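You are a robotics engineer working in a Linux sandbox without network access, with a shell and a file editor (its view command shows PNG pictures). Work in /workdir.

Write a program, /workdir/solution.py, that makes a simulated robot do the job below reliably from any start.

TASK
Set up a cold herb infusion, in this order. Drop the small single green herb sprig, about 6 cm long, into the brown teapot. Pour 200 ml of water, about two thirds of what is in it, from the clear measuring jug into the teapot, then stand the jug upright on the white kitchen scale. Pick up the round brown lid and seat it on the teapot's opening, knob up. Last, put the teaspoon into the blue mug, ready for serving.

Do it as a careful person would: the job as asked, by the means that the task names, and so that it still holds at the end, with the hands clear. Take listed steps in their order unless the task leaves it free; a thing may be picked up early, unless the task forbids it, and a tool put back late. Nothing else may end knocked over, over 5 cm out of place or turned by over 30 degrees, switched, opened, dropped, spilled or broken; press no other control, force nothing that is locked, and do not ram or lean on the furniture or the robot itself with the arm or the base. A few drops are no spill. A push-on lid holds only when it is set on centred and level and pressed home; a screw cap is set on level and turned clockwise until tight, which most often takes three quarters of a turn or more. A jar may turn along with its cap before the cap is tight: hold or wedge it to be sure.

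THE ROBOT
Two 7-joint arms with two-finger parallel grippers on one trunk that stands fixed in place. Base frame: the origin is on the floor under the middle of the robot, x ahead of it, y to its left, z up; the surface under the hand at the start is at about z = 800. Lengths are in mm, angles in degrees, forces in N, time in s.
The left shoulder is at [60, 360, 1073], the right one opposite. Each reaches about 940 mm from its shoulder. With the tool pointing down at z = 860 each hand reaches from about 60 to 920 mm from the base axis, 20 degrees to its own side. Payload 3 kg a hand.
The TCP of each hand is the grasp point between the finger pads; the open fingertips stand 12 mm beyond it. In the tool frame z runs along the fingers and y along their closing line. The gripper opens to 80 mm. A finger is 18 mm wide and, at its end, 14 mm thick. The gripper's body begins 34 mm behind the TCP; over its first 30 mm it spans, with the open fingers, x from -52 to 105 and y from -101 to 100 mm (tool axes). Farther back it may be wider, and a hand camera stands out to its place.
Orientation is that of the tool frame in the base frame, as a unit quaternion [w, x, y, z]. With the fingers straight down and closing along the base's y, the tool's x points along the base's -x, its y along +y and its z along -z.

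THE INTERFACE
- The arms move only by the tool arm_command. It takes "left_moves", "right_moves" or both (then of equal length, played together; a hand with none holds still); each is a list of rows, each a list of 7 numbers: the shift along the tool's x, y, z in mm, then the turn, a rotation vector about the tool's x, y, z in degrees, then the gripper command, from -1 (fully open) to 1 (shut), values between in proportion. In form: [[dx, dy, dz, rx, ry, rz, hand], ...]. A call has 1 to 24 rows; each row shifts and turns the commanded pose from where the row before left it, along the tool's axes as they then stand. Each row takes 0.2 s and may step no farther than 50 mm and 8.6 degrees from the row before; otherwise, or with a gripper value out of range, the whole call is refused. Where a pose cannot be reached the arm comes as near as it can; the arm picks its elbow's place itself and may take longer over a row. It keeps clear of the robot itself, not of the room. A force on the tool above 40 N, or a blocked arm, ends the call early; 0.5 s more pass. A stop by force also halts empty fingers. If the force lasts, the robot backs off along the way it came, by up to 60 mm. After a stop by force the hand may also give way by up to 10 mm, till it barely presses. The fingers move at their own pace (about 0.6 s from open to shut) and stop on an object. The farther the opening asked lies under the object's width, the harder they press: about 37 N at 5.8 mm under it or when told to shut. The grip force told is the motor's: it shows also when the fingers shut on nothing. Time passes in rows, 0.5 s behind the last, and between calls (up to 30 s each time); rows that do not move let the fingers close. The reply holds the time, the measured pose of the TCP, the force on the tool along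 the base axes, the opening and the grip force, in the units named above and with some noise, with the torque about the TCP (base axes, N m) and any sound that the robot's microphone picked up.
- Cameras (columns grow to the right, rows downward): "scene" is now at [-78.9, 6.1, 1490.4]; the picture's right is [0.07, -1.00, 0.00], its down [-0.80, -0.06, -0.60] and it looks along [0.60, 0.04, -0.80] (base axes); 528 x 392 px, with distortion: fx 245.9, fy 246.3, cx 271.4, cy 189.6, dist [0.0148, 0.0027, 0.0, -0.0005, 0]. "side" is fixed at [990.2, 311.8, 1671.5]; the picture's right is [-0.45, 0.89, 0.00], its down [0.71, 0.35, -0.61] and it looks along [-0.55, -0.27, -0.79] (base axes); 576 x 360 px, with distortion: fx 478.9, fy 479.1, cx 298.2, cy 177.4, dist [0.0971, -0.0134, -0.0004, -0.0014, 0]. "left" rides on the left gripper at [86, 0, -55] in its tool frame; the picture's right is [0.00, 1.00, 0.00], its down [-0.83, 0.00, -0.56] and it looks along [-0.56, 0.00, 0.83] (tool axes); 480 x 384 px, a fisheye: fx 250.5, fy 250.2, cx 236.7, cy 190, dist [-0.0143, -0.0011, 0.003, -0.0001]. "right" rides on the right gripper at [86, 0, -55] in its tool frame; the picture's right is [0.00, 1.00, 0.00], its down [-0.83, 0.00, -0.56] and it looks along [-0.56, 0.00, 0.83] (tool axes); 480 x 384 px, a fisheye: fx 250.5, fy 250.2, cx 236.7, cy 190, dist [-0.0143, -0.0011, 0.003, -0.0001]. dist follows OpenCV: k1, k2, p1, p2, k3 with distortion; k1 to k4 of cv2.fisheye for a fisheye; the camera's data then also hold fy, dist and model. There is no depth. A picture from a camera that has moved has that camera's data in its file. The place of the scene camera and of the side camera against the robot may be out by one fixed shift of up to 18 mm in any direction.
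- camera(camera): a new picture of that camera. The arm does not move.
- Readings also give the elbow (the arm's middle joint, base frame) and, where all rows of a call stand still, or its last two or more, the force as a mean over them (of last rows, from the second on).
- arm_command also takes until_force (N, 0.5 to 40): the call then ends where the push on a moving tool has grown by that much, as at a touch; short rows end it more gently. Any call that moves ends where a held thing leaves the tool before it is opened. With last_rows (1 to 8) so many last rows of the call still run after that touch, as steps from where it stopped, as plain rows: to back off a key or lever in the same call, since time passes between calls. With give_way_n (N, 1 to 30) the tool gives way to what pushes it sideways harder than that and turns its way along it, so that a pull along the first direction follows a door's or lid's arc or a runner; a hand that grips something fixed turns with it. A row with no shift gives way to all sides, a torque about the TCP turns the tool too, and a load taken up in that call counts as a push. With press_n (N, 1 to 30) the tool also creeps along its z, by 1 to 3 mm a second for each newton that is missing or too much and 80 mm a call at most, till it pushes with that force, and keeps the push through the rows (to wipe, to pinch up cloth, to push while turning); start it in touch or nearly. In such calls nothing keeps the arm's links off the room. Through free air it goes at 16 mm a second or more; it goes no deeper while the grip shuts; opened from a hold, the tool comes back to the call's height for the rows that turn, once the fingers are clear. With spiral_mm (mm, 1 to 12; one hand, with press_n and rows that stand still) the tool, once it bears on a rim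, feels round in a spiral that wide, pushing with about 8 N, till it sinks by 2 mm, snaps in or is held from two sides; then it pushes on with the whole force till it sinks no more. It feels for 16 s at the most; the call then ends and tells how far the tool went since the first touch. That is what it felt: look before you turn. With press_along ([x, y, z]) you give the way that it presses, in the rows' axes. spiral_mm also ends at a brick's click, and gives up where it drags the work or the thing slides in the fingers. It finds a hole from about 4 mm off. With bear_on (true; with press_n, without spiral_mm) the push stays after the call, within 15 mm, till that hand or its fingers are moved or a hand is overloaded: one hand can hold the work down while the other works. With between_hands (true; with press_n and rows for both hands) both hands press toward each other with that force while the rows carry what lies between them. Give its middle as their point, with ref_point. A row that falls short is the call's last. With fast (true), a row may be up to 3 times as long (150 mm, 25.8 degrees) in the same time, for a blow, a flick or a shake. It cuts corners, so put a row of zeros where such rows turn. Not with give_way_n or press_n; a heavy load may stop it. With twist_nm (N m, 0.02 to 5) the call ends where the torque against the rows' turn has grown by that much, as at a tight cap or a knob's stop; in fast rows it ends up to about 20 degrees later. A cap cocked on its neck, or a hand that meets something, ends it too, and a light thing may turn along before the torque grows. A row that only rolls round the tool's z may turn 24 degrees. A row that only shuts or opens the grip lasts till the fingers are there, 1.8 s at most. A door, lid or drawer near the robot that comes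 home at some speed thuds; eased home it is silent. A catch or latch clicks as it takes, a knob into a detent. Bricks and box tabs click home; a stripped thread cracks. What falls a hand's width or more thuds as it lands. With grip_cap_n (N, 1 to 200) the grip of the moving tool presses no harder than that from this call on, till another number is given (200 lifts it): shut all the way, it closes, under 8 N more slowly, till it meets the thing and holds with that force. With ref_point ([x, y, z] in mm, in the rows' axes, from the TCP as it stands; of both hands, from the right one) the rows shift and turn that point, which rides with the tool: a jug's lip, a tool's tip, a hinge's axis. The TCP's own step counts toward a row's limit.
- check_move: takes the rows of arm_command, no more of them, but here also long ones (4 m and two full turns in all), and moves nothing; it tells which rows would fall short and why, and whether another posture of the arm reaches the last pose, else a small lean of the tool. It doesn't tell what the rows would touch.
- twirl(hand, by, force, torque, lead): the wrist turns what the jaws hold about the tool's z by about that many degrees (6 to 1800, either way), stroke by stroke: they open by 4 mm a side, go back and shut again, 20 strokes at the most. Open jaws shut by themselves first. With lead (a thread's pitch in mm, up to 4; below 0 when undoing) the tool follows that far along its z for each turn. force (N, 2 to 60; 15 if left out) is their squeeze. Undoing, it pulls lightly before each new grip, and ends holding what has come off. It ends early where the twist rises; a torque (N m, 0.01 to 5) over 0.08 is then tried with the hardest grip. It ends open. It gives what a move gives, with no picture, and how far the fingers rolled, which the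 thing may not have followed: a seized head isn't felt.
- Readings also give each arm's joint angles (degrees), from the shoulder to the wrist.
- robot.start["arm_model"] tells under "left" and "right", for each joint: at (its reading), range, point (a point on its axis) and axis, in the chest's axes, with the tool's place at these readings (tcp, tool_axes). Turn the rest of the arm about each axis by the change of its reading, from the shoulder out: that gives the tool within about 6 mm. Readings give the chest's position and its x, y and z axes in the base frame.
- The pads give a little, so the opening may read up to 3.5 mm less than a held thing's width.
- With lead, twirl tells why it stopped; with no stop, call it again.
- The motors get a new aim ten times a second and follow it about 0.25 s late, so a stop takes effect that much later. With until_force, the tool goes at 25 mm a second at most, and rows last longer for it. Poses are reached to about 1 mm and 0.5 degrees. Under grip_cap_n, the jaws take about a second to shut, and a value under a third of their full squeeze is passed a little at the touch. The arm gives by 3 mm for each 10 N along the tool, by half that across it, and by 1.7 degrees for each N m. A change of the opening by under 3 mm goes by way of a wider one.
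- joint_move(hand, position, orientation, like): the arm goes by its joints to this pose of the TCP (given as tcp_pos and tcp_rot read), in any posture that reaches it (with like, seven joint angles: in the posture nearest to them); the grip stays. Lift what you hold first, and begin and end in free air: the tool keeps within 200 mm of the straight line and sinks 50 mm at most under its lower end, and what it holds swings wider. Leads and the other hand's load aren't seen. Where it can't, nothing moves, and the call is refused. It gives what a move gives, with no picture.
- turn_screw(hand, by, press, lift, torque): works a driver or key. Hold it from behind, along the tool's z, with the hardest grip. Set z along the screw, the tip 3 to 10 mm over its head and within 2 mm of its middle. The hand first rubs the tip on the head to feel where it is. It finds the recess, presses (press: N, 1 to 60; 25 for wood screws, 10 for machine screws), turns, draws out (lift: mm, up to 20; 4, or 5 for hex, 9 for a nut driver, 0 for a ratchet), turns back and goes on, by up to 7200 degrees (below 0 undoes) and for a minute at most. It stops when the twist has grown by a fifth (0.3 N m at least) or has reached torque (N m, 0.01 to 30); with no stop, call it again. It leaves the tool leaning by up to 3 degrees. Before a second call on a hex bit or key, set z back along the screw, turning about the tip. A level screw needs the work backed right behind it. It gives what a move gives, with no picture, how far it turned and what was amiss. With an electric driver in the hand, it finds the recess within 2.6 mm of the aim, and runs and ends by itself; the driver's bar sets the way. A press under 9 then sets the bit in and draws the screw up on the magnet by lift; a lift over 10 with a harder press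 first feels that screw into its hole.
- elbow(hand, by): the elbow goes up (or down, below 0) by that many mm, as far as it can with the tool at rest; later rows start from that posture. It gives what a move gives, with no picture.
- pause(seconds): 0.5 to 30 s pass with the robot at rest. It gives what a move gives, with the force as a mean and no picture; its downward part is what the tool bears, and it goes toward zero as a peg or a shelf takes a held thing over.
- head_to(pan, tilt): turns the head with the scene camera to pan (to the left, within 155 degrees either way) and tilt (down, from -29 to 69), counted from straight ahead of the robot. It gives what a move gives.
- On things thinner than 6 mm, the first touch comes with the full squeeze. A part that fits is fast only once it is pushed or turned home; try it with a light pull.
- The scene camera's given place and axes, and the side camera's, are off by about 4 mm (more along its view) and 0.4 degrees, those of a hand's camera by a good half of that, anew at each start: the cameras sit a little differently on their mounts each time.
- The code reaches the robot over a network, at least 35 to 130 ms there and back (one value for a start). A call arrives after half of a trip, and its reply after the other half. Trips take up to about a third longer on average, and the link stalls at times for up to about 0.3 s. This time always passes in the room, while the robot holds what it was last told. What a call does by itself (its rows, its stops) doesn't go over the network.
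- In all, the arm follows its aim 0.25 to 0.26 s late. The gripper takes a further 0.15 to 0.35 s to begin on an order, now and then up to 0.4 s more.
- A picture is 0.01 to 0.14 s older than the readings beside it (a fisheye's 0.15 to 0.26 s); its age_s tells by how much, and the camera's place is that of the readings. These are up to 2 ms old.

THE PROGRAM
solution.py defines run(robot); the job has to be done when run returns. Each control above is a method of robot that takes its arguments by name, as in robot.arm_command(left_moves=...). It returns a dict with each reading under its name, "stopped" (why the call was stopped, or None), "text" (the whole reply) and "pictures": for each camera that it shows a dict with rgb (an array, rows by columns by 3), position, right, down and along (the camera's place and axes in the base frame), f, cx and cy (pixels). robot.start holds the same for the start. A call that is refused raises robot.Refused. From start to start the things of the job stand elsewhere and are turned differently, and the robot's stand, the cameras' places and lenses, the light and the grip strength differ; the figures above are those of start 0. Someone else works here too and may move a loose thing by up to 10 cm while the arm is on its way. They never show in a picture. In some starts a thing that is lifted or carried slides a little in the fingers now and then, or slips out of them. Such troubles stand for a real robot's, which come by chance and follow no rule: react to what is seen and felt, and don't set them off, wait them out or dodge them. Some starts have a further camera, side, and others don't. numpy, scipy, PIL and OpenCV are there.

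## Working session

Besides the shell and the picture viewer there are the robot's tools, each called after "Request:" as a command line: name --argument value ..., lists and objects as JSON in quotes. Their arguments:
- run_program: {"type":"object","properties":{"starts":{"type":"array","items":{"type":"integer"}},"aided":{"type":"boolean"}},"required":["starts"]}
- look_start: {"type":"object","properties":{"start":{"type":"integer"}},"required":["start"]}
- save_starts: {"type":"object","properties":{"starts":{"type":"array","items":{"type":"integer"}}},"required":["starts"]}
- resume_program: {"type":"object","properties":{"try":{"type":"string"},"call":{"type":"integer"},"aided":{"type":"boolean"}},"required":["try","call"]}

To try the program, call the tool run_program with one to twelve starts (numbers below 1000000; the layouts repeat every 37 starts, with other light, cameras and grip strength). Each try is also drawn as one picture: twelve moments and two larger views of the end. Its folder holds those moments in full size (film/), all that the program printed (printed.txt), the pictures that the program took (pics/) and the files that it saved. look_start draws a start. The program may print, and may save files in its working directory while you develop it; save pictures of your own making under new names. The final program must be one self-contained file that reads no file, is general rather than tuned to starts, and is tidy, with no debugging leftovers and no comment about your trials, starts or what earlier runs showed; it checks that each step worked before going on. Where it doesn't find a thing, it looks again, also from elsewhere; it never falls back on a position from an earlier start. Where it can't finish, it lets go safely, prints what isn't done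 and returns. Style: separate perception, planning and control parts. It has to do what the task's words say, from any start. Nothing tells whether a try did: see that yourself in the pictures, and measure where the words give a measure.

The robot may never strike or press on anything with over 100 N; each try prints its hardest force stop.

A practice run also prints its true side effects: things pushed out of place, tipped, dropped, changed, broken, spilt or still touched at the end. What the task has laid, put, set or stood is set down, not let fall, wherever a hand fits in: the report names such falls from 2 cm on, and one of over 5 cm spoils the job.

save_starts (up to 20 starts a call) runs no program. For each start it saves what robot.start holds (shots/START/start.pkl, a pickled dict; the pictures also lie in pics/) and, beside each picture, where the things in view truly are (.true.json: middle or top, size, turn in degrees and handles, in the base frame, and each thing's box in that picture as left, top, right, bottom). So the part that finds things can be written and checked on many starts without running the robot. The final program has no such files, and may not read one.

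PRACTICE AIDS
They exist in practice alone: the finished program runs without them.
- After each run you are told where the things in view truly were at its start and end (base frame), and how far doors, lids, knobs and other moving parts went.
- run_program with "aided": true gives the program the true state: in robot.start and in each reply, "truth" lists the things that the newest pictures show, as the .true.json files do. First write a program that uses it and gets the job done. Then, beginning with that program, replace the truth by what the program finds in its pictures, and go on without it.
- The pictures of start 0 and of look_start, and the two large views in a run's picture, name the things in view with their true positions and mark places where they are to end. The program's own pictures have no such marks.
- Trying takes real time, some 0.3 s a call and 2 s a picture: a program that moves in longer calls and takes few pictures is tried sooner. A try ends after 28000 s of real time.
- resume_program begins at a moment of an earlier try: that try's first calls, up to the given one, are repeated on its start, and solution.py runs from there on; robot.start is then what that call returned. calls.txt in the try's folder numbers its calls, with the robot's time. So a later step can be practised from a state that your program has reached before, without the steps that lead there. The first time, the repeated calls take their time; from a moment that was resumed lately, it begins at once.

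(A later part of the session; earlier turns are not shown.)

```bash
cd /workdir/dev; cat src/a_geometry.py; sed -n 335,360p src/d_control.py; cat exp_two.py; cat ../runs/034_start14/calls.txt | tail -40
```

```text
"""Sets up a cold herb infusion: sprig, water, lid, spoon.

The file has four parts: geometry (poses and the shapes of the things), perception (finding the
things in the hand cameras' pictures), planning (grasps and paths that are in reach and clear) and
control (moving the arms and checking each step). Lengths are in mm, angles in degrees.
"""
from collections import namedtuple
from functools import lru_cache
from itertools import product

import cv2
import numpy as np
from scipy import ndimage
from scipy.spatial.transform import Rotation

# ======================================================================================
# Geometry
# ======================================================================================

TABLE_Z = 800.0
Y, Z = np.eye(3)[1:]
DOWN = np.diag([-1.0, 1.0, -1.0])       # tool axes with the fingers pointing straight down
HAND_CAMERA = np.array([86.0, 0.0, -55.0])
FINGERTIP = 12.0

# Shapes of the things; heights count from the surface that they stand on.
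POT_HEIGHT, POT_MOUTH = 119.0, 39.0
JUG_HEIGHT, JUG_RIM, JUG_FOOT, JUG_WALL_SLOPE = 145.0, 58.5, 48.0, 4.0
JUG_WATER_LEVEL = 43.0
JUG_LIP = np.array([-72.0, 0.0, 142.0])  # jug axes: x towards the handle, z up
LID_RADIUS, LID_EDGE_HEIGHT, LID_HEIGHT = 42.5, 12.0, 40.0
LID_SEAT_HEIGHT = 109.5                  # of the lid's underside when it sits on the teapot
MUG_HEIGHT, MUG_RADIUS, MUG_FLOOR = 95.0, 39.0, 6.0
SCALE_HEIGHT = 18.0
PAN_MIDDLE, DISPLAY_MIDDLE = (22.0, 0.0, SCALE_HEIGHT), (-84.0, 0.0, SCALE_HEIGHT)
SPOON_TIP = 70.0                         # from the spoon's middle to either end
# Along the spoon: distance from its middle, half width and height.
SPOON_PROFILE = np.array([(-68, 2.5, 2.5), (-62, 4.3, 2), (-50, 4, 2), (-30, 3.3, 5), (0, 2.2, 10), (20, 2, 13),
                          (25, 5, 12), (31, 10.5, 11), (40, 14, 10), (50, 14.3, 9), (60, 11.5, 8), (67, 6.5, 7),
                          (70, 1, 6.5)])

# Each thing as upright cylinders: (offset along its yaw, offset across, radius, height).
BULK = {
    "teapot": [(0, 0, 70, 85), (0, 0, 60, 108), (0, 0, 47, 119), (-78, 0, 18, 70),
               (-100, 0, 14, 100), (-119, 0, 11, 119), (80, 0, 11, 102), (98, 0, 11, 102),
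               (113, 0, 11, 92)],
    "jug": [(0, 0, 60, 145), (-58, 0, 15, 145), (70, 0, 13, 139), (88, 0, 14, 136)],
    "lid": [(0, 0, 43, 22), (0, 0, 11, 40)],
    "mug": [(0, 0, 39, 95), (48, 0, 10, 88), (66, 0, 11, 82)],
    "scale": [(a, b, 52, 19) for a in (-65, 0, 65) for b in (-40, 40)],
    "sprig": [(-15, 0, 16, 12), (15, 0, 16, 12)],
    "spoon": [(a, 0, 9, 14) for a in range(-64, 30, 15)] + [(38, 0, 16, 12), (55, 0, 16, 12)],
}


class Thing(namedtuple("Thing", "x y yaw z", defaults=(0.0, TABLE_Z))):
    """Where a thing stands. The yaw points to the handle (teapot, jug, mug), to the bowl (spoon),
    along the stem (sprig) or away from the display (scale)."""

    def point(self, local):
        """Base-frame position of points given in the thing's own axes."""
        return np.asarray(local, float) @ turn(Z, self.yaw).T + [self.x, self.y, self.z]

    def distance_to(self, other):
        return float(np.hypot(self.x - other.x, self.y - other.y))


# How a hand holds a thing: the tool's place and axes in the thing's own axes.
Hold = namedtuple("Hold", "place axes")


def turn(axis, degrees):
    return Rotation.from_rotvec(np.radians(degrees) * np.asarray(axis, float)).as_matrix()


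def heading(degrees):
    """Horizontal unit vector(s) at the given azimuth."""
    angle = np.radians(degrees)
    return np.stack([np.cos(angle), np.sin(angle), np.zeros_like(angle)], -1)


def grid_points(xs, ys, zs):
    return np.array(list(product(xs, ys, zs)), float)


def wrap(degrees):
    return (degrees + 180.0) % 360.0 - 180.0


# A pose is a vector of 7: the TCP's position, a spin about the vertical that is not wrapped (so that
# a path knows which way round the wrist goes) and a lean from straight down as a rotation vector.
# Poses are interpolated linearly.

def make_pose(position, spin, axes=None):
    if axes is None:
        return np.array([*position, spin, 0.0, 0.0, 0.0])
    lean = Rotation.from_matrix(turn(Z, -spin) @ axes @ DOWN).as_rotvec(degrees=True)
    return np.array([*position, spin, *lean])


def tool_axes(poses):
    flat = np.reshape(poses, (-1, 7))
    rotation = (Rotation.from_euler("z", flat[:, 3:4], degrees=True)
                * Rotation.from_rotvec(flat[:, 4:], degrees=True))
    return (rotation.as_matrix() @ DOWN).reshape(*np.shape(poses)[:-1], 3, 3)


def spin_of(axes, near):
    """The spin, within half a turn of near, that leaves the least lean for these tool axes."""
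    spin = np.degrees(np.arctan2(-axes[1, 0] - axes[0, 1], axes[1, 1] - axes[0, 0]))
    return near + wrap(spin - near)


def shifted(pose, shift):
    return pose + np.r_[shift, np.zeros(4)]


def at_height(pose, z):
    return shifted(pose, (z - pose[2]) * Z)


def backed_off(pose, distance):
    return shifted(pose, -distance * tool_axes(pose)[:, 2])


def subdivide(paths, step, turn_step):
    """Points along paths (..., keys, 7) at most step and turn_step apart, without the first key."""
    parts = []
    for k in range(paths.shape[-2] - 1):
        start = paths[..., k:k + 1, :]
        change = paths[..., k + 1:k + 2, :] - start
        shift = np.linalg.norm(change[..., :3], axis=-1).max()
        swing = (np.abs(change[..., 3]) + np.linalg.norm(change[..., 4:], axis=-1)).max()
        count = int(max(1, np.ceil(shift / step), np.ceil(swing / turn_step)))
        parts.append(start + change * (np.arange(1, count + 1) / count)[:, None])
    return np.concatenate(parts, axis=-2)


        def plan(candidates):
            grasp = required(planner(candidates, self.obstacles(name), self.things[name]),
                             f"there is no room to grasp the {name}")
            grasp.arm.preset(grasp.opening)
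            return grasp

        grasp = plan(arms)
        arm = self.use(grasp.arm)
        spin = plan_spin(arm, self.obstacles(name), near=grasp.pose[3],
                         path=lambda spin: [table_lookout(self.things[name], spin), *from_above(grasp.pose)])
        required(spin, f"there is no room to look at the {name}")
        planned_for = self.follow(arm, name, lambda thing: table_lookout(thing, spin))
        pose = plan([arm]).pose
        arm.move(*from_above(pose)[:-1])
        arm.lower(shifted(pose, 60 * Z))
        thing = self.confirm(name, arm.picture())
        pose = shifted(pose, thing.point((0, 0, 0)) - planned_for.point((0, 0, 0)))
        arm.lower(shifted(pose, 20 * Z))
        if arm.touch(shifted(pose, 4 * Z), force=3, step=1) or arm.touch(pose, force=3, step=0.5):
            arm.move(shifted(arm.aim, 0.6 * Z))
        arm.grasp(name)
        back, pose = turn(Z, -planned_for.yaw), arm.measured()
        return arm, Hold(back @ (pose[:3] - thing.point((0, 0, 0))), back @ tool_axes(pose))

    def recover(self):
        """Puts back what the hands hold and takes them out of the way."""

def show(tag, r):
    j = TRUE['measuring jug']
    print(tag, 'w', r['left_grip_width'], r['right_grip_width'], 'tilt', j['tilt'], 'z', j['foot_top_z'][0], 'F', *np.round(r['left_wrist_force']).astype(int), '/', *np.round(r['right_wrist_force']).astype(int), 'T', round(np.linalg.norm(r['left_torque']), 2), round(np.linalg.norm(r['right_torque']), 2), r.get('heard', ''), (r['stopped'] or '')[:60])
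_mv = BothHands.move
def _move(self, stance, **k):
    L, R = self.holds
    if len(self.trail) == 1: show('shut', R.reading)
    _mv(self, stance, **k); show('t%.0f' % stance[4], L.reading)
    if len(self.trail) == 2 or stance[4] == 52:
        for arm, d in ((L, 12), (R, 12)):
            w = arm.opening
            show('loose ' + arm.side, arm.robot.arm_command(**{arm.side + '_moves': [[0.1, 0, 0, 0, 0, 0, 1 - (w + d) / 40]] * 3}))
            L.reading = R.reading = arm.robot.arm_command(**{arm.side + '_moves': [[-0.1, 0, 0, 0, 0, 0, 1]] * 3})
            L.wait(1); R.reading = L.reading
        show('tight', L.reading)
BothHands.move = _move
def run(robot):
    job = Job(robot)
    try:
        job.pour_water(); job.water_is_done()
    except Exception as why:
        print('ERR', __import__('traceback').format_exc()[-400:])
    job.recover()
TAIL = 3500
29 50.4 s arm_command
30 52.0 s arm_command
31 53.1 s pause
32 53.5 s camera
33 56.5 s arm_command
34 57.7 s pause
35 57.8 s camera
36 60.6 s arm_command
37 64.0 s arm_command
38 65.1 s pause
39 65.3 s camera
40 71.0 s arm_command
41 72.1 s pause
42 72.3 s camera
43 84.5 s arm_command
44 85.6 s pause
45 85.7 s camera
46 89.5 s arm_command
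47 91.9 s arm_command
48 96.7 s arm_command
49 97.6 s arm_command
50 100.0 s arm_command
51 101.9 s arm_command
52 103.3 s arm_command
53 104.5 s arm_command
54 108.6 s arm_command
55 109.7 s pause
56 109.8 s camera
57 115.6 s arm_command
58 116.7 s pause
59 116.9 s camera
60 123.1 s arm_command
61 126.3 s arm_command
62 127.5 s pause
63 127.6 s camera
64 129.4 s arm_command
65 131.5 s joint_move
66 132.6 s arm_command
67 134.0 s arm_command
68 138.2 s joint_move
```

View /workdir/runs/034_start14/film.png

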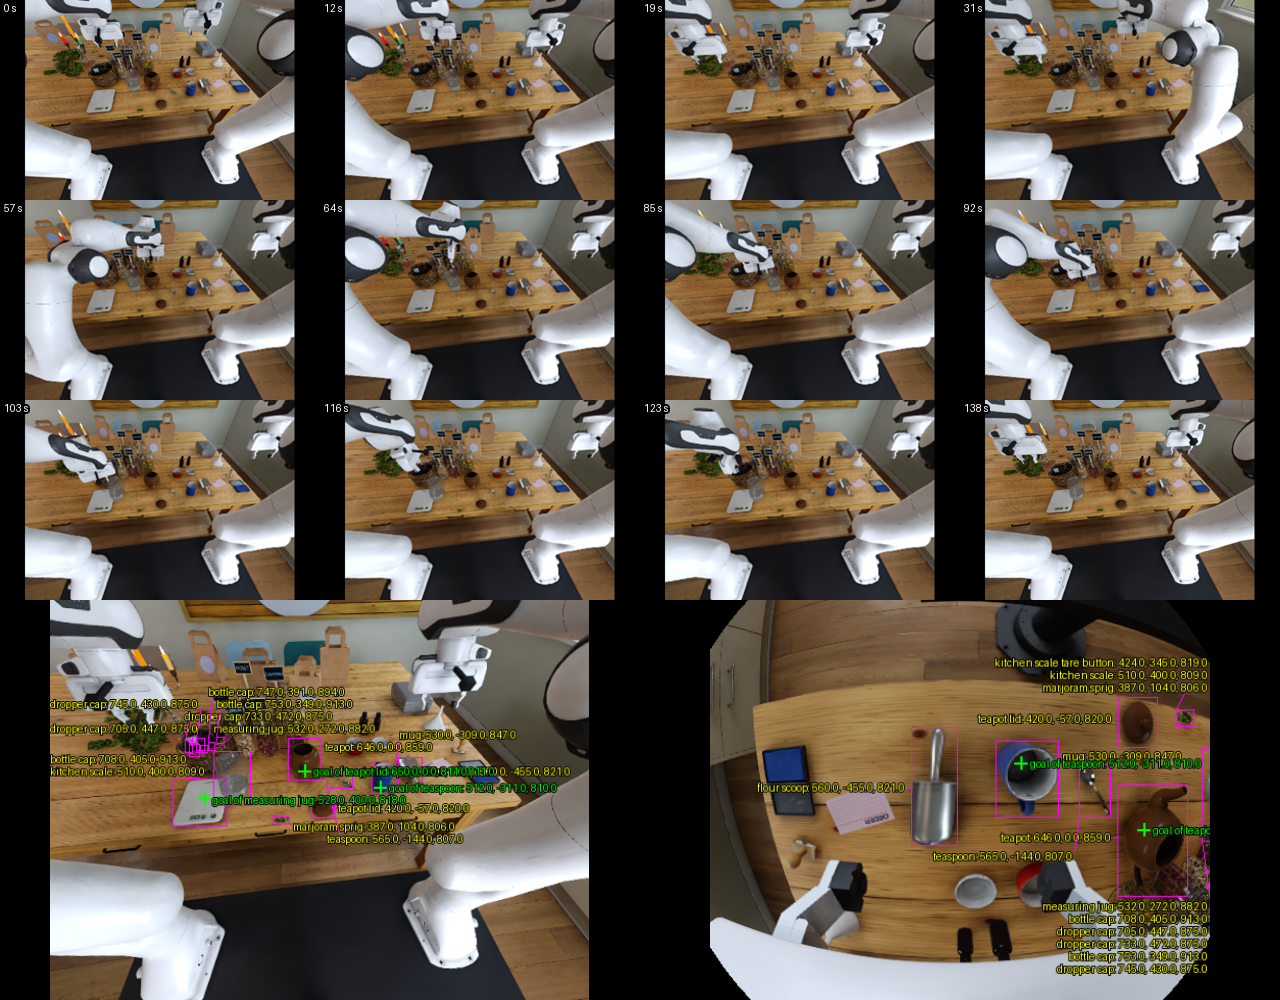

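```bash
cd /workdir/dev; cat tr.py; cat logger.py; python3 tr.py 034_start14 44 66 left jug; ls ../runs/034_start14/pics | tail; cat ../runs/034_start14/printed.txt | tail -20
```

```text
import pickle,sys,numpy as np
run=sys.argv[1]; a=int(sys.argv[2]); b=int(sys.argv[3]); side=sys.argv[4]; names=sys.argv[5:]
for n,m,c,r,t in pickle.load(open(f'/workdir/runs/{run}/trace.pkl','rb')):
    if a<=n<=b:
        print(n,m[:5],c[:10],'t%.1f'%r['time'],np.round(r[side+'_tcp_pos']).astype(int),'F',r[side+'_wrist_force'],'T',r[side+'_torque'],'w',r[side+'_grip_width'],r[side+'_grip_force'],(r.get('stopped') or '')[:40],r.get('heard',''),
          *[(k,np.round(t[k].get('centre',t[k].get('top'))).astype(int).tolist(),round(t[k]['yaw']),t[k].get('tilt','')) for k in names if k in t])

# ---- development only: logs pictures and events
import pickle as _pickle, sys as _sys, builtins as _bi
_run = run
_lines = []
def print(*a, **k):
    _lines.append(' '.join(str(round(float(x),1)) if isinstance(x,(float,np.floating)) else str(x) for x in a))
_NAMES={'marjoram sprig':'sprig','teapot':'teapot','measuring jug':'jug','teapot lid':'lid','teaspoon':'spoon','mug':'mug','kitchen scale pan':'scale'}
class _Spy:
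    def __init__(s, robot):
        s._r = robot; s.start = robot.start; s.Refused = robot.Refused; s.log = []; s.last = robot.start; s.n = 0; s.trace=[]
        s._note(robot.start,'start')
    def _note(s, r, name):
        if 'TRUE' not in globals(): globals()['TRUE']={}
        for t in r.get('truth') or []:
            if t['name'] in _NAMES: TRUE[t['name']] = t
        if 'time' in r:
            s.last = r
            s.trace.append((s.n,name,_sys._getframe(2).f_code.co_name,{k:v for k,v in r.items() if k not in('pictures','truth','arm_model','text')},{_NAMES[t['name']]:t for t in r.get('truth') or [] if t['name'] in _NAMES}))
            for k in r:
                if 'sound' in k or 'hear' in k or 'micro' in k: print('  [%d] %s: %s'%(s.n,k,r[k]))
            if r.get('stopped') and 'as was asked' not in r['stopped']: print('  [%d] %s'%(s.n,r['stopped'][:90]))
    def __getattr__(s, name):
        f = getattr(s._r, name)
        def call(**k):
            s.n += 1
            r = f(**k); s._note(r,name)
            if name == 'camera':
                fr = _sys._getframe(1); tags = []
                while fr and len(tags) < 5:
                    tags.append(fr.f_code.co_name + (':'+fr.f_locals['name'] if isinstance(fr.f_locals.get('name'),str) else '')); fr = fr.f_back
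                d = dict(r['pictures'][k['camera']]); d.update(cam=k['camera'], tags=tags, call=s.n, truth={_NAMES[n]:t for n,t in TRUE.items()}, seen=[_NAMES[t['name']] for t in r.get('truth') or [] if t['name'] in _NAMES],
                    read={a:b for a,b in s.last.items() if a not in('pictures','truth','text','arm_model')})
                s.log.append(d)
            return r
        return call
def run(robot):
    spy = _Spy(robot)
    try: _run(spy)
    finally:
        _pickle.dump(spy.log, open('log.pkl','wb')); _pickle.dump(spy.trace, open('trace.pkl','wb'))
        open('out.txt','w').write('\n'.join(_lines)+'\n')
        _bi.print(' | '.join(l for l in _lines if not l.startswith(('#','  [')))[-globals().get("TAIL",600):])
def _wrap(name, show):
    f = globals()[name]
    def g(*a, **k):
        r = f(*a, **k); print('#', name, show(r, a) if r is not None else None); return r
    globals()[name] = g
_wrap('plan_pours', lambda r, a: [(np.round(p.start[[0,1,3]]).astype(int).tolist(), int(p.yaw), round(p.margin), round(p.clearance)) for p in r[:1]])
_wrap('best_route', lambda r, a: 'az%.0f spin%.0f lift%.0f %s' % (np.degrees(np.arctan2(*r.hold.place[1::-1])), r.hold.spin, r.stances[1,2]-800, np.round(r.stances[[0,4,-1]][:,[0,1,3]]).astype(int).tolist()))
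_wrap('plan_spoon_rest', lambda r, a: np.round(r))
_wrap('best_grasp', lambda r, a: '%s %s m%.2f c%.0f' % (r.arm.side, np.round(r.pose), r.merit, r.clearance))
_wrap('lid_slip', lambda r, a: r.round(1))
_touch = Arm.touch
def _t(self, pose, **k):
    r = _touch(self, pose, **k); print('# touch', _sys._getframe(1).f_code.co_name, r, self.aim[2] - pose[2]); return r
Arm.touch = _t
_grasp = Arm.grasp
def _g(self, name):
    _grasp(self, name); print('# grasp', name, self.opening, self.reading[self.side + '_grip_force'])
Arm.grasp = _g
44 pause wait t85.6 [628 214 969] F [0.0, -0.4, 0.2] T [0.0, -0.06, 0.01] w 34.6 0.0   ('jug', [624, 157, 872], 180, 0)
46 arm_c play t89.5 [631 211 914] F [0.4, -0.2, -0.4] T [-0.01, -0.01, 0.0] w 34.6 0.0   ('jug', [624, 157, 872], 180, 0)
47 arm_c play t91.9 [630 211 914] F [-0.1, 0.4, 0.0] T [0.05, 0.12, 0.05] w 2.9 35.2   ('jug', [622, 156, 873], 178, 0)
48 arm_c play t96.7 [531 325 947] F [-0.9, -0.3, -4.6] T [0.25, 0.1, 0.02] w 2.9 34.8   ('jug', [533, 269, 905], -173, 1)
49 arm_c play t97.6 [531 325 946] F [0.4, 0.0, -5.0] T [0.23, 0.11, -0.03] w 2.9 34.6   ('jug', [532, 270, 904], -173, 1)
50 arm_c play t100.0 [531 324 932] F [-0.3, -0.4, -2.4] T [0.22, 0.07, 0.02] w 2.9 34.9 stopped in row 9 (left hand): the force   ('jug', [532, 269, 890], -173, 0)
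51 arm_c play t101.9 [531 324 932] F [0.7, -1.4, 0.2] T [0.0, 0.0, 0.01] w 34.1 0.8   ('jug', [529, 267, 882], 178, 12)
52 arm_c play t103.3 [530 328 988] F [-1.0, 0.0, 0.6] T [-0.02, 0.01, -0.01] w 33.7 0.0   ('jug', [530, 273, 882], -179, 15)
53 arm_c play t104.5 [ 530  328 1039] F [0.0, 0.3, -0.2] T [-0.02, 0.02, -0.01] w 33.7 0.0   ('jug', [530, 273, 882], -179, 15)
54 arm_c play t108.6 [ 548  236 1090] F [0.2, -0.4, 0.6] T [-0.02, 0.02, -0.02] w 33.7 0.1   ('jug', [530, 273, 882], -179, 15)
55 pause wait t109.7 [ 548  236 1090] F [0.2, 0.6, 0.3] T [0.0, 0.0, 0.03] w 33.7 0.1   ('jug', [530, 273, 882], -179, 15)
57 arm_c play t115.6 [ 544  314 1090] F [0.4, 0.0, 0.1] T [0.03, 0.01, -0.02] w 33.7 0.0   ('jug', [530, 273, 882], -179, 15)
58 pause wait t116.7 [ 544  314 1090] F [0.0, -0.5, -1.0] T [0.01, -0.02, -0.01] w 33.7 0.0   ('jug', [530, 273, 882], -179, 15)
60 arm_c play t123.1 [ 524  327 1090] F [-0.5, -0.5, 1.0] T [-0.01, 0.01, -0.03] w 33.7 0.0   ('jug', [530, 273, 882], -179, 15)
61 arm_c play t126.3 [520 333 974] F [-0.8, -0.3, 13.4] T [-0.28, -0.14, -0.04] w 34.0 0.2   ('jug', [531, 272, 881], -179, 13)
62 pause wait t127.5 [519 333 974] F [-0.6, -0.5, 10.9] T [-0.24, -0.14, -0.01] w 34.0 0.6   ('jug', [531, 272, 881], -179, 13)
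64 arm_c play t129.4 [519 333 975] F [1.0, -0.5, 5.3] T [-0.13, -0.1, 0.0] w 34.0 0.2 stopped in row 2 (left hand): the force   ('jug', [531, 272, 882], -179, 14)
65 joint go_home t131.5 [519 333 976] F [0.9, -0.1, 6.1] T [-0.15, -0.13, 0.0] w 34.2 0.8   ('jug', [532, 272, 882], -178, 14)
66 arm_c play t132.6 [519 333 997] F [0.2, -0.5, -1.0] T [0.03, 0.0, 0.0] w 33.8 0.0   ('jug', [532, 272, 882], -177, 14)
051_left.json
051_left.png
055_left.json
055_left.png
070_left.json
070_left.png
074_left.json
074_left.png
079_left.json
079_left.png
ERR ch_jug
    arm.move(grasp, step=4, until_force=4)
    ~~~~~~~~^^^^^^^^^^^^^^^^^^^^^^^^^^^^^^
  File "solution.py", line 1262, in move
    raise Setback(f"the {self.side} arm stopped ({stopped})")
<run_path>.Setback: the left arm stopped (stopped in row 2 (left hand): the force on the tool changed by as much as was asked; the commanded pose now lies on the row's line, as far along as the tool got)
```

```bash
cd /workdir/dev; grep -n "^class \|^def \|^[A-Z_]* = " src/b_perception.py; sed -n '/^class Clutter/,$p' src/b_perception.py; cat mock.py; cat ed.py; cat build.sh exp.sh
```

```text
5:WORK_AREA = (290.0, 800.0, -560.0, 560.0)       # x and y range in which things are looked for
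6:FINGER_PARTS = [((0, 12), (14, 12), (17, -8), (0, -8)), ((6, -6), (17, -4), (31, -24), (31, -38), (12, -38))]
9:def ramp(values, none, full):
15:MATERIALS = {
34:class Picture:
89:def area_grid(area, step, z):
95:def area_around(thing, reach):
99:def fuse(pictures, points, values):
106:def top_view(pictures, material, points):
119:def curve(material, points):
125:def ring(material, radius, height, count=36):
130:def tube(material, stations, count):
139:def ball(material, height, radius, count=36):
144:def plate(material, along, across, height, count):
151:def inverse(outline):
155:JUG_RIM_RADII = np.interp(np.abs(wrap(np.linspace(0, 360, 49))), (0, 145, 165, 180), (59.5, 59.5, 64.5, 72))
156:SPOON_STATIONS = SPOON_PROFILE[1:-1, [0, 2, 1]]         # as (x, z, radius)
162:MODELS = {
201:def outline_fit(outlines, pictures, places, axes, blur, full=1.0):
226:def climb(score, start, steps, rounds):
241:def find_blobs(pictures, blob, area, count):
255:class Matcher:
300:def find_sprig(pictures, area):
314:def locate(name, pictures, near=None):
332:def silhouettes(picture, things):
342:class StereoPair:
393:def column_distances(solid):
403:class Clutter:
445:def held_fit(outlines, picture, hold, slips, blur, full):
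452:def lid_slip(picture, hold):
465:def mouth_points(pot):
470:def sprig_is_in(picture, pot):
477:def mouth_is_shut(picture, pot):
483:def spoon_is_in(picture, mug):
496:def digit_template(digit):
505:def read_scale(picture, scale):
class Clutter:
    """Everything on the table that is not one of the known things, as solid columns up to the highest
    surface seen. A surface is dropped if other pairs see through it and none confirms it. Flat things
    only show in that the table is not bare wood there."""

    AREA, CELL, LOWEST, HIGHEST = (260.0, 1000.0, -680.0, 680.0), 5.0, 24.0, 290.0

    def __init__(self, pictures, things):
        pairs = [StereoPair(first, second, things) for first, second in zip(pictures[::2], pictures[1::2])]
        points = np.vstack([pair.points for pair in pairs])
        low, high = (*self.AREA[::2], TABLE_Z - 10), (*self.AREA[1::2], TABLE_Z + self.HIGHEST)
        points = points[((points > low) & (points < high)).all(1)]
        self.table_edge = np.percentile(points[points[:, 2] < TABLE_Z + 10, 0], 2)
        points = points[points[:, 2] > TABLE_Z + self.LOWEST]
        behind = np.array([pair.depth_behind(points) for pair in pairs])
        points = points[((np.abs(behind) < 20).sum(0) > 1) | ~(behind > 20).any(0)]
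        counts = np.zeros(self.cells(high + 150 * Z) + 1, np.float32)
        np.add.at(counts, tuple(self.cells(points).T), 1)
        surface = (counts > 0) & (ndimage.uniform_filter(counts, 3) * 27 > 15.5)
        solid = np.logical_or.accumulate(surface[..., ::-1], axis=2)[..., ::-1]
        footprint, square = solid[..., 0], np.ones((3, 3))      # lone patches too thin to stand are mismatches
        solid[~ndimage.binary_propagation(ndimage.binary_erosion(footprint, square), square, footprint)] = False
        self.field = (column_distances(solid) - 0.5) * self.CELL
        covered = top_view(pictures, "wood", area_grid(self.AREA, self.CELL, TABLE_Z)) < 0.5
        self.bare = ndimage.distance_transform_edt(~ndimage.binary_opening(covered, np.ones((4, 4)))) * self.CELL

    def cells(self, points):
        return np.rint((points - (*self.AREA[::2], TABLE_Z)) / self.CELL).astype(int)

    def bare_radius(self, spots):
        """How far the table is bare around each spot."""
        return self.bare[tuple(self.cells(spots)[:, :2].T)]

    def distance(self, points):
        cells = self.cells(points)
        inside = np.clip(cells, 0, np.array(self.field.shape) - 1)
        beyond = np.linalg.norm(np.float32(cells - inside), axis=-1) * self.CELL
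        return np.hypot(self.field[inside[..., 0], inside[..., 1], inside[..., 2]], beyond)


# ---- Things in the hand --------------------------------------------------------------

def held_fit(outlines, picture, hold, slips, blur, full):
    """How well the picture supports that the hand has the thing at each slip (n, 3) from the given hold."""
    axes = tool_axes(picture.pose) @ hold.axes.T
    places = picture.pose[:3] - (hold.place + slips) @ axes.T
    return outline_fit(outlines, [picture], places, np.tile(axes, (len(slips), 1, 1)), blur, full)


def lid_slip(picture, hold):
    """How far from the given hold the hand really has the lid; zero if the picture does not show it."""
    def fit(slips, blur=1.5, full=1.0):
        return held_fit(MODELS["lid"].sharp, picture, hold, slips, blur, full)

    slips = grid_points(range(-9, 10, 3), range(-6, 7, 3), range(-6, 7, 3))
    best = slips[np.argmax(fit(slips, 3.5, 0.5) - np.linalg.norm(slips, axis=1) / 1000)]
    best = climb(fit, best, (1.5, 1.5, 1.5), 10)[0]
    return best if fit(best[None], 2.0, 0.35)[0] > 0.5 else np.zeros(3)


# ---- Results -------------------------------------------------------------------------

def mouth_points(pot):
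    points = area_grid(area_around(pot, POT_MOUTH), 1.0, TABLE_Z + POT_HEIGHT)
    return points[np.hypot(points[..., 0] - pot.x, points[..., 1] - pot.y) < POT_MOUTH - 3][None]


def sprig_is_in(picture, pot):
    """In the dark of the brown teapot only the sprig is green."""
    smooth = cv2.GaussianBlur(np.float32(picture.data["rgb"]), (0, 0), 3) + 1
    red, green, blue = picture.sample(smooth, mouth_points(pot))[0].T
    return np.mean(green ** 2 > 1.7 * red * blue) > 0.01


def mouth_is_shut(picture, pot):
    """The mouth shows as brown glaze, with nothing of the dark inside."""
    light, glaze = (picture.sample(image, mouth_points(pot)) for image in (picture.colours[0], picture.shade("glaze")))
    return np.mean(light < -1.9) < 0.02 and np.mean(glaze > 0.2) > 0.7


def spoon_is_in(picture, mug):
    """The end of the handle shows beyond the mug's rim."""
    handle = tube("steel", [(45, 0, 4), (66, 0, 4.3)], 10)
    leans, azimuths = grid_points((24, 28, 32), np.arange(0, 360, 2), (0,))[:, :2].T
    axes = Rotation.from_euler("yz", np.column_stack([leans - 90, azimuths]), degrees=True).as_matrix()
    middles = mug.point((0, 0, 66)) + 12.5 * heading(azimuths)
    free_handle = np.abs(wrap(azimuths - mug.yaw)) > 18
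    return outline_fit([handle], [picture], middles, axes, 1.2, 0.35)[free_handle].max() > 0.52


DIGIT_PITCH, DIGIT_WIDTH, DIGIT_HEIGHT, DISPLAY_STEP = 11.0, 9.8, 14.0, 0.5


def digit_template(digit):
    font = cv2.FONT_HERSHEY_COMPLEX if digit in (1, 3) else cv2.FONT_HERSHEY_SIMPLEX    # the nearer shape
    sheet = cv2.putText(np.zeros((200, 200), np.uint8), str(digit), (30, 160), font, 5, 255, 20)
    left, top, width, height = cv2.boundingRect(sheet)
    size = (round(DIGIT_WIDTH / DISPLAY_STEP), round(DIGIT_HEIGHT / DISPLAY_STEP))
    glyph = cv2.resize(np.float32(sheet[top:top + height, left:left + width]), size, interpolation=cv2.INTER_AREA)
    return cv2.GaussianBlur(np.pad(glyph, ((4, 4), (1, 1))), (0, 0), 1.5)


def read_scale(picture, scale):
    """The three-figure weight on the display in grams, or None."""
    along, across = np.meshgrid(np.arange(-66, -100, -DISPLAY_STEP), np.arange(35, -20, -DISPLAY_STEP), indexing="ij")
    display = scale.point(np.dstack([along, across, np.full_like(along, SCALE_HEIGHT)]))
    ink = np.nan_to_num(-picture.sample(np.float32(picture.data["rgb"]).mean(2), display))
    matches = np.array([cv2.matchTemplate(ink, digit_template(digit), cv2.TM_CCOEFF_NORMED) for digit in range(10)])
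    matches = ndimage.maximum_filter(matches, (1, 1, 3))
    pitch = round(DIGIT_PITCH / DISPLAY_STEP)
    places = np.array([matches[..., k * pitch:matches.shape[2] - (2 - k) * pitch] for k in range(3)])
    fits = places.max(1).min(0)
    row, column = np.unravel_index(np.argmax(places.max(1).sum(0)), fits.shape)
    return int(places[:, :, row, column].argmax(1) @ (100, 10, 1)) if fits[row, column] > 0.68 else None


import sys,pickle,os,copy,multiprocessing as mp
os.environ['OMP_NUM_THREADS']='1';os.environ['OPENBLAS_NUM_THREADS']='1'
exec(open('ds.py').read()); exec(open('src/d_control.py').read())
from common import truth,start
if not os.path.exists('cl.pkl'):
    run_,L=next(logs('016_start29')); Ps=[pic(d) for d in L[:8]]; T=true(L[7]); C=Clutter(Ps,T); C.bare=np.full_like(C.bare,100); pickle.dump((C.__dict__,tuple(T['scale'])),open('cl.pkl','wb'))
CD,CS=pickle.load(open('cl.pkl','rb')); RealClutter=Clutter
def things_of(t):
    def th(n,off=0,dy=0,key='centre'):
        x=t[n];p=np.array(x[key][:2])+off*heading(x['yaw']+dy)[:2];return Thing(p[0],p[1],x['yaw']+dy)
    return dict(teapot=th('teapot',3.5),jug=th('measuring jug',-14.5),lid=th('teapot lid'),mug=th('mug',-19),scale=th('kitchen scale pan',-18,90,'top'),sprig=th('marjoram sprig'),spoon=th('teaspoon'))
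class Robot:
    class Refused(Exception): pass
    def __init__(s,n):
        s.start=st=start(n); s.T=things_of(truth(n)); s.r=dict(st,stopped=None); s.held={}; s.calls=0; s.minm=99
        s.ch={k:Chain(st['arm_model'][k],np.array(st['chest position']),np.array(st['chest axes'])) for k in('left','right')}
    def pose(s,k):
        w,x,y,z=s.r[k+'_tcp_rot']; return np.array(s.r[k+'_tcp_pos'],float),Rotation.from_quat([x,y,z,w]).as_matrix()
    def put(s,k,p,A):
        x,y,z,w=Rotation.from_matrix(A).as_quat(); s.r[k+'_tcp_pos']=list(p); s.r[k+'_tcp_rot']=[w,x,y,z]
    def arm_command(s,left_moves=None,right_moves=None,until_force=None):
        s.calls+=1; s.r=dict(s.r,stopped=None)
        for k,rows in (('left',left_moves),('right',right_moves)):
            if not rows: continue
            rows=np.array(rows); p,A=s.pose(k); P=[]
            assert len(rows)<=24 and np.linalg.norm(rows[:,:3],axis=1).max()<=50 and np.linalg.norm(rows[:,3:6],axis=1).max()<=8.6,rows
            for r in rows: p=p+A@r[:3]; A=A@Rotation.from_rotvec(r[3:6],degrees=True).as_matrix(); P.append(make_pose(p,spin_of(A,0),A))
            m,_,j=s.ch[k].follow(s.r[k+'_joint angles'],np.array([P])); s.r[k+'_joint angles']=list(j[0]); s.put(k,p,A)
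            st=[f.name for f in __import__('traceback').extract_stack()[-7:-1]]
            if m[0]<0.5 and ('withdraw' not in st or A[2,2]>-.5): print('LIMIT',k,round(m[0]),st)
            if left_moves and right_moves: s.minm=min(s.minm,m[0])
            w=(1-rows[-1,6])*40
            if w==0 and k=='right' and 'left' in s.held: w=10
            elif w==0:
                if k not in s.held:
                    n=min(('sprig','jug','lid','spoon'),key=lambda n:np.linalg.norm(s.T[n].point((0,0,114) if n=='jug' else (0,0,10))-p)); t=s.T[n]; s.held[k]=n,A.T@(t.point((0,0,0))-p),A.T@turn(Z,t.yaw)
                w={'sprig':10,'jug':4,'lid':18,'spoon':6}[s.held[k][0]]
            elif k in s.held:
                n,o,B=s.held.pop(k); q=p+A@o; B=A@B; s.T[n]=Thing(q[0],q[1],np.degrees(np.arctan2(B[1,0],B[0,0])))
            s.r[k+'_grip_width']=w
        if until_force and 'touch' in st and 'clamp_handle' not in st and len(left_moves or right_moves)<24: s.r['stopped']='touch'
        return s.r
    def pause(s,seconds): s.calls+=1; s.r=dict(s.r,stopped=None); return s.r
    def camera(s,camera): s.calls+=1; return dict(pictures={camera:None})
    def joint_move(s,hand,position,orientation,like):
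        s.r=dict(s.r,stopped=None); s.r[hand+'_tcp_pos']=position; s.r[hand+'_tcp_rot']=orientation; s.r[hand+'_joint angles']=like; return s.r
def one(n):
    global print,locate,Picture,StereoPair,Clutter,lid_slip,sprig_is_in,mouth_is_shut,spoon_is_in,read_scale
    out=[]; print=lambda *a:out.append(' '.join(map(str,a))+(__import__('traceback').format_exc()[-400:] if os.environ.get('TB') and 'Stopping' in str(a[0]) else ''))
    n,seed=n; R=Robot(n); Picture=lambda d,pose,o:type('P',(),dict(position=pose[:3])); StereoPair=lambda *a:None; sc=R.T['scale']
    if seed:
        rng=np.random.default_rng([n,seed]); cl0=RealClutter.__new__(RealClutter); cl0.__dict__.update(CD); o=np.array([sc.x-CS[0],sc.y-CS[1]]); cl0.AREA=tuple(np.array(RealClutter.AREA)+np.repeat(o,2))
        for name in MOVE:
            for _ in range(50):
                t=R.T[name]; d=rng.uniform(40,100)*heading(rng.uniform(0,360)); t=Thing(t.x+d[0],t.y+d[1],t.yaw+rng.uniform(-20,20)); B=np.array(BULK[name],float); c=t.point(B[:,:3]*(1,1,0)+5*Z)
                if (Obstacles(R.T,cl0,[name]).distance(c)-B[:,2]).min()>5 and (c[:,0]-B[:,2]).min()>CD['table_edge']+o[0]: R.T[name]=t; break
    locate=lambda name,p,near=None:R.T[name]
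    def Clutter(p,t):
        c=RealClutter.__new__(RealClutter); c.__dict__.update(CD); o=np.array([sc.x-CS[0],sc.y-CS[1]]); c.AREA=tuple(np.array(RealClutter.AREA)+np.repeat(o,2)); c.table_edge+=o[0]; return c
    lid_slip=lambda p,h:np.zeros(3); globals()["jug_slide"]=lambda *a:0; sprig_is_in=mouth_is_shut=spoon_is_in=lambda *a:True; read_scale=lambda *a:260
    saved={}
    def wrapf(name,show):
        f=saved[name]=globals()[name]
        def g(*a,**k):
            t0=time.time(); r=f(*a,**k); print(name[5:9],show(r) if r is not None else None,*(['%.0fs'%(time.time()-t0)]*(time.time()-t0>12))); return r
        globals()[name]=g
    for nm in('plan_sprig_grasp','plan_lid_grasp','plan_serving_grasp','plan_shifting_grasp'): wrapf(nm,lambda r:'%.0f'%r.clearance)
    wrapf('plan_pours',lambda r:'%d:'%len(r)+','.join('%.0f'%x for x in (*(r[0].start[:2]-R.T['teapot'][:2]),r[0].start[3],r[0].yaw,r[0].margin,r[0].clearance)) if r else '-')
    wrapf('best_route',lambda r:'l%.0f t%.0f'%(r.stances[1,2]-800,r.stances[-1,3]-r.stances[0,3]))
    wrapf('plan_spoon_rest',lambda r:str(np.round(r[[0,1,3]]).astype(int)))
    if os.environ.get('V'): sys.stdout.write(str({k:tuple(int(x) for x in v[:3]) for k,v in R.T.items()})+'\n')
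    try: run(R)
    except Exception: print(__import__('traceback').format_exc()[-100:])
    globals().update(saved)
    o=[x for i,x in enumerate(out) if not(i and x==out[i-1]) and not x.startswith(('The scale shows','All four'))]
    return '%2d/%d m%.0f '%(n,seed,R.minm)+'|'.join(o)[:int(os.environ.get('W',330))]
MOVE=os.environ.get('MOVE','sprig,lid,spoon,jug').split(',')
if __name__=='__main__':
    seed=int(sys.argv[1]); ns=[int(a) for a in sys.argv[2:]] or range(37)
    with mp.Pool(os.cpu_count()) as p:
        for r in p.imap(one,[(n,seed) for n in ns]): sys.stdout.write(r+'\n'); sys.stdout.flush()
def sub(f,a,b):
    s=open(f).read(); assert s.count(a)==1,(f,a,s.count(a)); open(f,'w').write(s.replace(a,b))
G,P,C,D='src/a_geometry.py','src/b_perception.py','src/c_planning.py','src/d_control.py'
#!/bin/bash
cd /workdir/dev
case $1 in
 aided) cat src/a_geometry.py aided_stub.py src/c_planning.py src/d_control.py logger.py > ../solution.py;;
 dev) cat src/a_geometry.py src/b_perception.py src/c_planning.py src/d_control.py logger.py > ../solution.py;;
 final) cat src/a_geometry.py src/b_perception.py src/c_planning.py src/d_control.py > ../solution.py;;
esac
python3 -m py_compile ../solution.py && wc -l ../solution.py
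#!/bin/bash
# exp.sh file : aided build with run() replaced by the file
cd /workdir/dev
cat src/a_geometry.py src/b_perception.py src/c_planning.py src/d_control.py $1 logger.py > ../solution.py; python3 -m py_compile ../solution.py
```

```bash
cd /workdir/dev; sed -n 155,200p src/b_perception.py; sed -n 255,331p src/b_perception.py
```

```text
JUG_RIM_RADII = np.interp(np.abs(wrap(np.linspace(0, 360, 49))), (0, 145, 165, 180), (59.5, 59.5, 64.5, 72))
SPOON_STATIONS = SPOON_PROFILE[1:-1, [0, 2, 1]]         # as (x, z, radius)

# A thing shows as a blob of some material, at a height, with a radius and at a place along the thing.
Blob = namedtuple("Blob", "material height radius along", defaults=(0.0,))
# The sharp outlines place a thing exactly; the rough ones only help to tell it from other things.
Model = namedtuple("Model", "blobs sharp rough least_support yaw_step", defaults=(10.0,))
MODELS = {
    "teapot": Model(
        [Blob("hollow", POT_HEIGHT, 38), Blob("glaze", 75, 62)],
        [ring("hollow", POT_MOUTH - 1, POT_HEIGHT, 60),
         tube("dark", [(-82, 55, 17), (-97, 80, 11), (-108, 103, 8.5), (-120, 114, 7.5)], 10)],
        [ball("glaze", 71, 67), tube("dark", [(80, 100, 7.5), (100, 98, 7.5), (113, 72, 7.5), (110, 55, 7.5)], 8)],
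        0.4),
    "scale": Model(
        [Blob("white", SCALE_HEIGHT, 90)],
        [plate("white", (-110, 110), (-85, 85), 15, 14)],
        [inverse(plate("white", (-95, -72), (-30, 30), SCALE_HEIGHT, 3))],
        0.4),
    "jug": Model(
        [Blob("water", 30, 48)],
        [ring("glass", JUG_RIM_RADII, JUG_HEIGHT, 48), ring("glass", 51.3, JUG_WATER_LEVEL),
         tube("glass", [(66, 135, 10.5), (92, 133, 10.5)], 8), tube("glass", [(95, 125, 10.5), (95, 45, 10.5)], 5)],
        [ring("glass", JUG_FOOT, 2, 18)],
        0.4),
    "mug": Model(
        [Blob("pale", 80, 38), Blob("blue", 50, 42)],
        [ring("pale", MUG_RADIUS + 0.8, MUG_HEIGHT),
         tube("blue", [(46, 80, 6), (63, 78, 5), (72, 55, 4.5), (61, 28, 4.5)], 12)],
        [inverse(ring("blue", 36.5, MUG_HEIGHT, 18)), ring("blue", MUG_RADIUS, 3, 18)],
        0.3),
    "lid": Model(
        [Blob("glaze", 15, 40)],
        [ring(material, LID_RADIUS, LID_EDGE_HEIGHT, 30) for material in ("dark", "glaze")],
        [],
        0.5, 360.0),
    "spoon": Model(
        [Blob("pale", 8, 14, 46)],
        [tube("steel", SPOON_STATIONS[:5], 16), tube("pale", SPOON_STATIONS[6:], 9),
         curve("pale", [(68, -6, 6), (70, 0, 6), (68, 6, 6)]),
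         curve("steel", [(-68, 2, 2), (-69, 0, 2), (-68, -2, 2)])],
        [],
        0.6, 5.0),
}


class Matcher:
    """Fits a thing's outlines to pictures. Candidates are rows of x, y and yaw."""

    def __init__(self, name, pictures):
        self.model, self.pictures = MODELS[name], pictures
        self.yaws = np.arange(0, 360, self.model.yaw_step)
        self.turning = 0.4 * self.model.yaw_step * (len(self.yaws) > 1)

    def fit(self, candidates, outlines, blur, full):
        places = np.column_stack([candidates[:, :2], np.full(len(candidates), TABLE_Z)])
        axes = Rotation.from_euler("z", candidates[:, 2:], degrees=True).as_matrix()
        return outline_fit(outlines, self.pictures, places, axes, blur, full)

    def coarse(self, candidates):
        return self.fit(candidates, self.model.sharp + self.model.rough, 2.5, 0.5)

    def best_yaw(self, places):
        """The best candidate among places (n, yaws, 2) that go with the yaws."""
        candidates = np.column_stack([places.reshape(-1, 2), np.tile(self.yaws, len(places))])
        return candidates[np.argmax(self.coarse(candidates))]

    def approach(self, start):
        return climb(self.coarse, start, (3, 3, self.turning), 6)[0]

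    def settle(self, start):
        """The exact fit near start, and the share of its outlines that the pictures support."""
        best = climb(lambda candidates: self.fit(candidates, self.model.sharp, 1.0, 1.0),
                     self.approach(start), (1.5, 1.5, self.turning / 2), 12)[0]
        return Thing(*best), self.fit(best[None], self.model.sharp + self.model.rough, 1.2, 0.35)[0]

    def search(self, area):
        starts = []
        for blob in self.model.blobs:
            shifts = blob.radius / 5 * grid_points((-1, 0, 1), (-1, 0, 1), (0,))[:, None]
            for middle in find_blobs(self.pictures, blob, area, int(np.clip(160 / blob.radius, 3, 10))):
                places = middle + (shifts - blob.along * heading(self.yaws))[..., :2]
                starts.append(self.approach(self.best_yaw(places)))
        if not starts:
            return None, 0.0
        best = np.array(starts)[np.argsort(-self.coarse(np.array(starts)))[:3]]
        fits = [self.settle(start) for start in best]
        fits.append(self.settle(self.best_yaw(np.tile(best[0, :2], (1, len(self.yaws), 1)))))
        return max(fits, key=lambda fit: fit[1])


def find_sprig(pictures, area):
    """The green patch that has the sprig's size and lies by itself."""
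    for middle in find_blobs(pictures, Blob("green", 6, 26), area, 4):
        points = area_grid(area_around(Thing(*middle), 70), 1.0, TABLE_Z + 6)
        green, places = top_view(pictures, "green", points), points[..., :2]
        for _ in range(3):
            inner = green * (np.linalg.norm(places - middle, axis=-1) < 40)
            middle = np.average(places, (0, 1), inner + 1e-9)
        spread, directions = np.linalg.eigh(np.cov(places.reshape(-1, 2).T, aweights=inner.ravel() + 1e-9))
        if 150 < inner.sum() < 1400 and green.sum() < 1.3 * inner.sum() and spread[0] < 11 ** 2:
            return Thing(*middle, np.degrees(np.arctan2(directions[1, 1], directions[0, 1])))
    return None


def locate(name, pictures, near=None):
    """Where a thing stands on the table, or None. With near, only that neighbourhood is searched, and a
    thing that is still there keeps about its yaw, even if its handle is out of view."""
    area = area_around(near, 125) if near else WORK_AREA
    if name == "sprig":
        return find_sprig(pictures, area)
    matcher = Matcher(name, pictures)
    thing, support = matcher.search(area)
    if near:
        tracked, its_support = matcher.settle(near[:3])
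        if thing is None or its_support + 0.1 > support or tracked.distance_to(thing) < 8:
            thing, support = tracked, its_support
    expected = near and thing and thing.distance_to(near) < 12
    return thing if support >= matcher.model.least_support * (0.75 if expected else 1) else None


# ---- Everything else on the table ----------------------------------------------------
```

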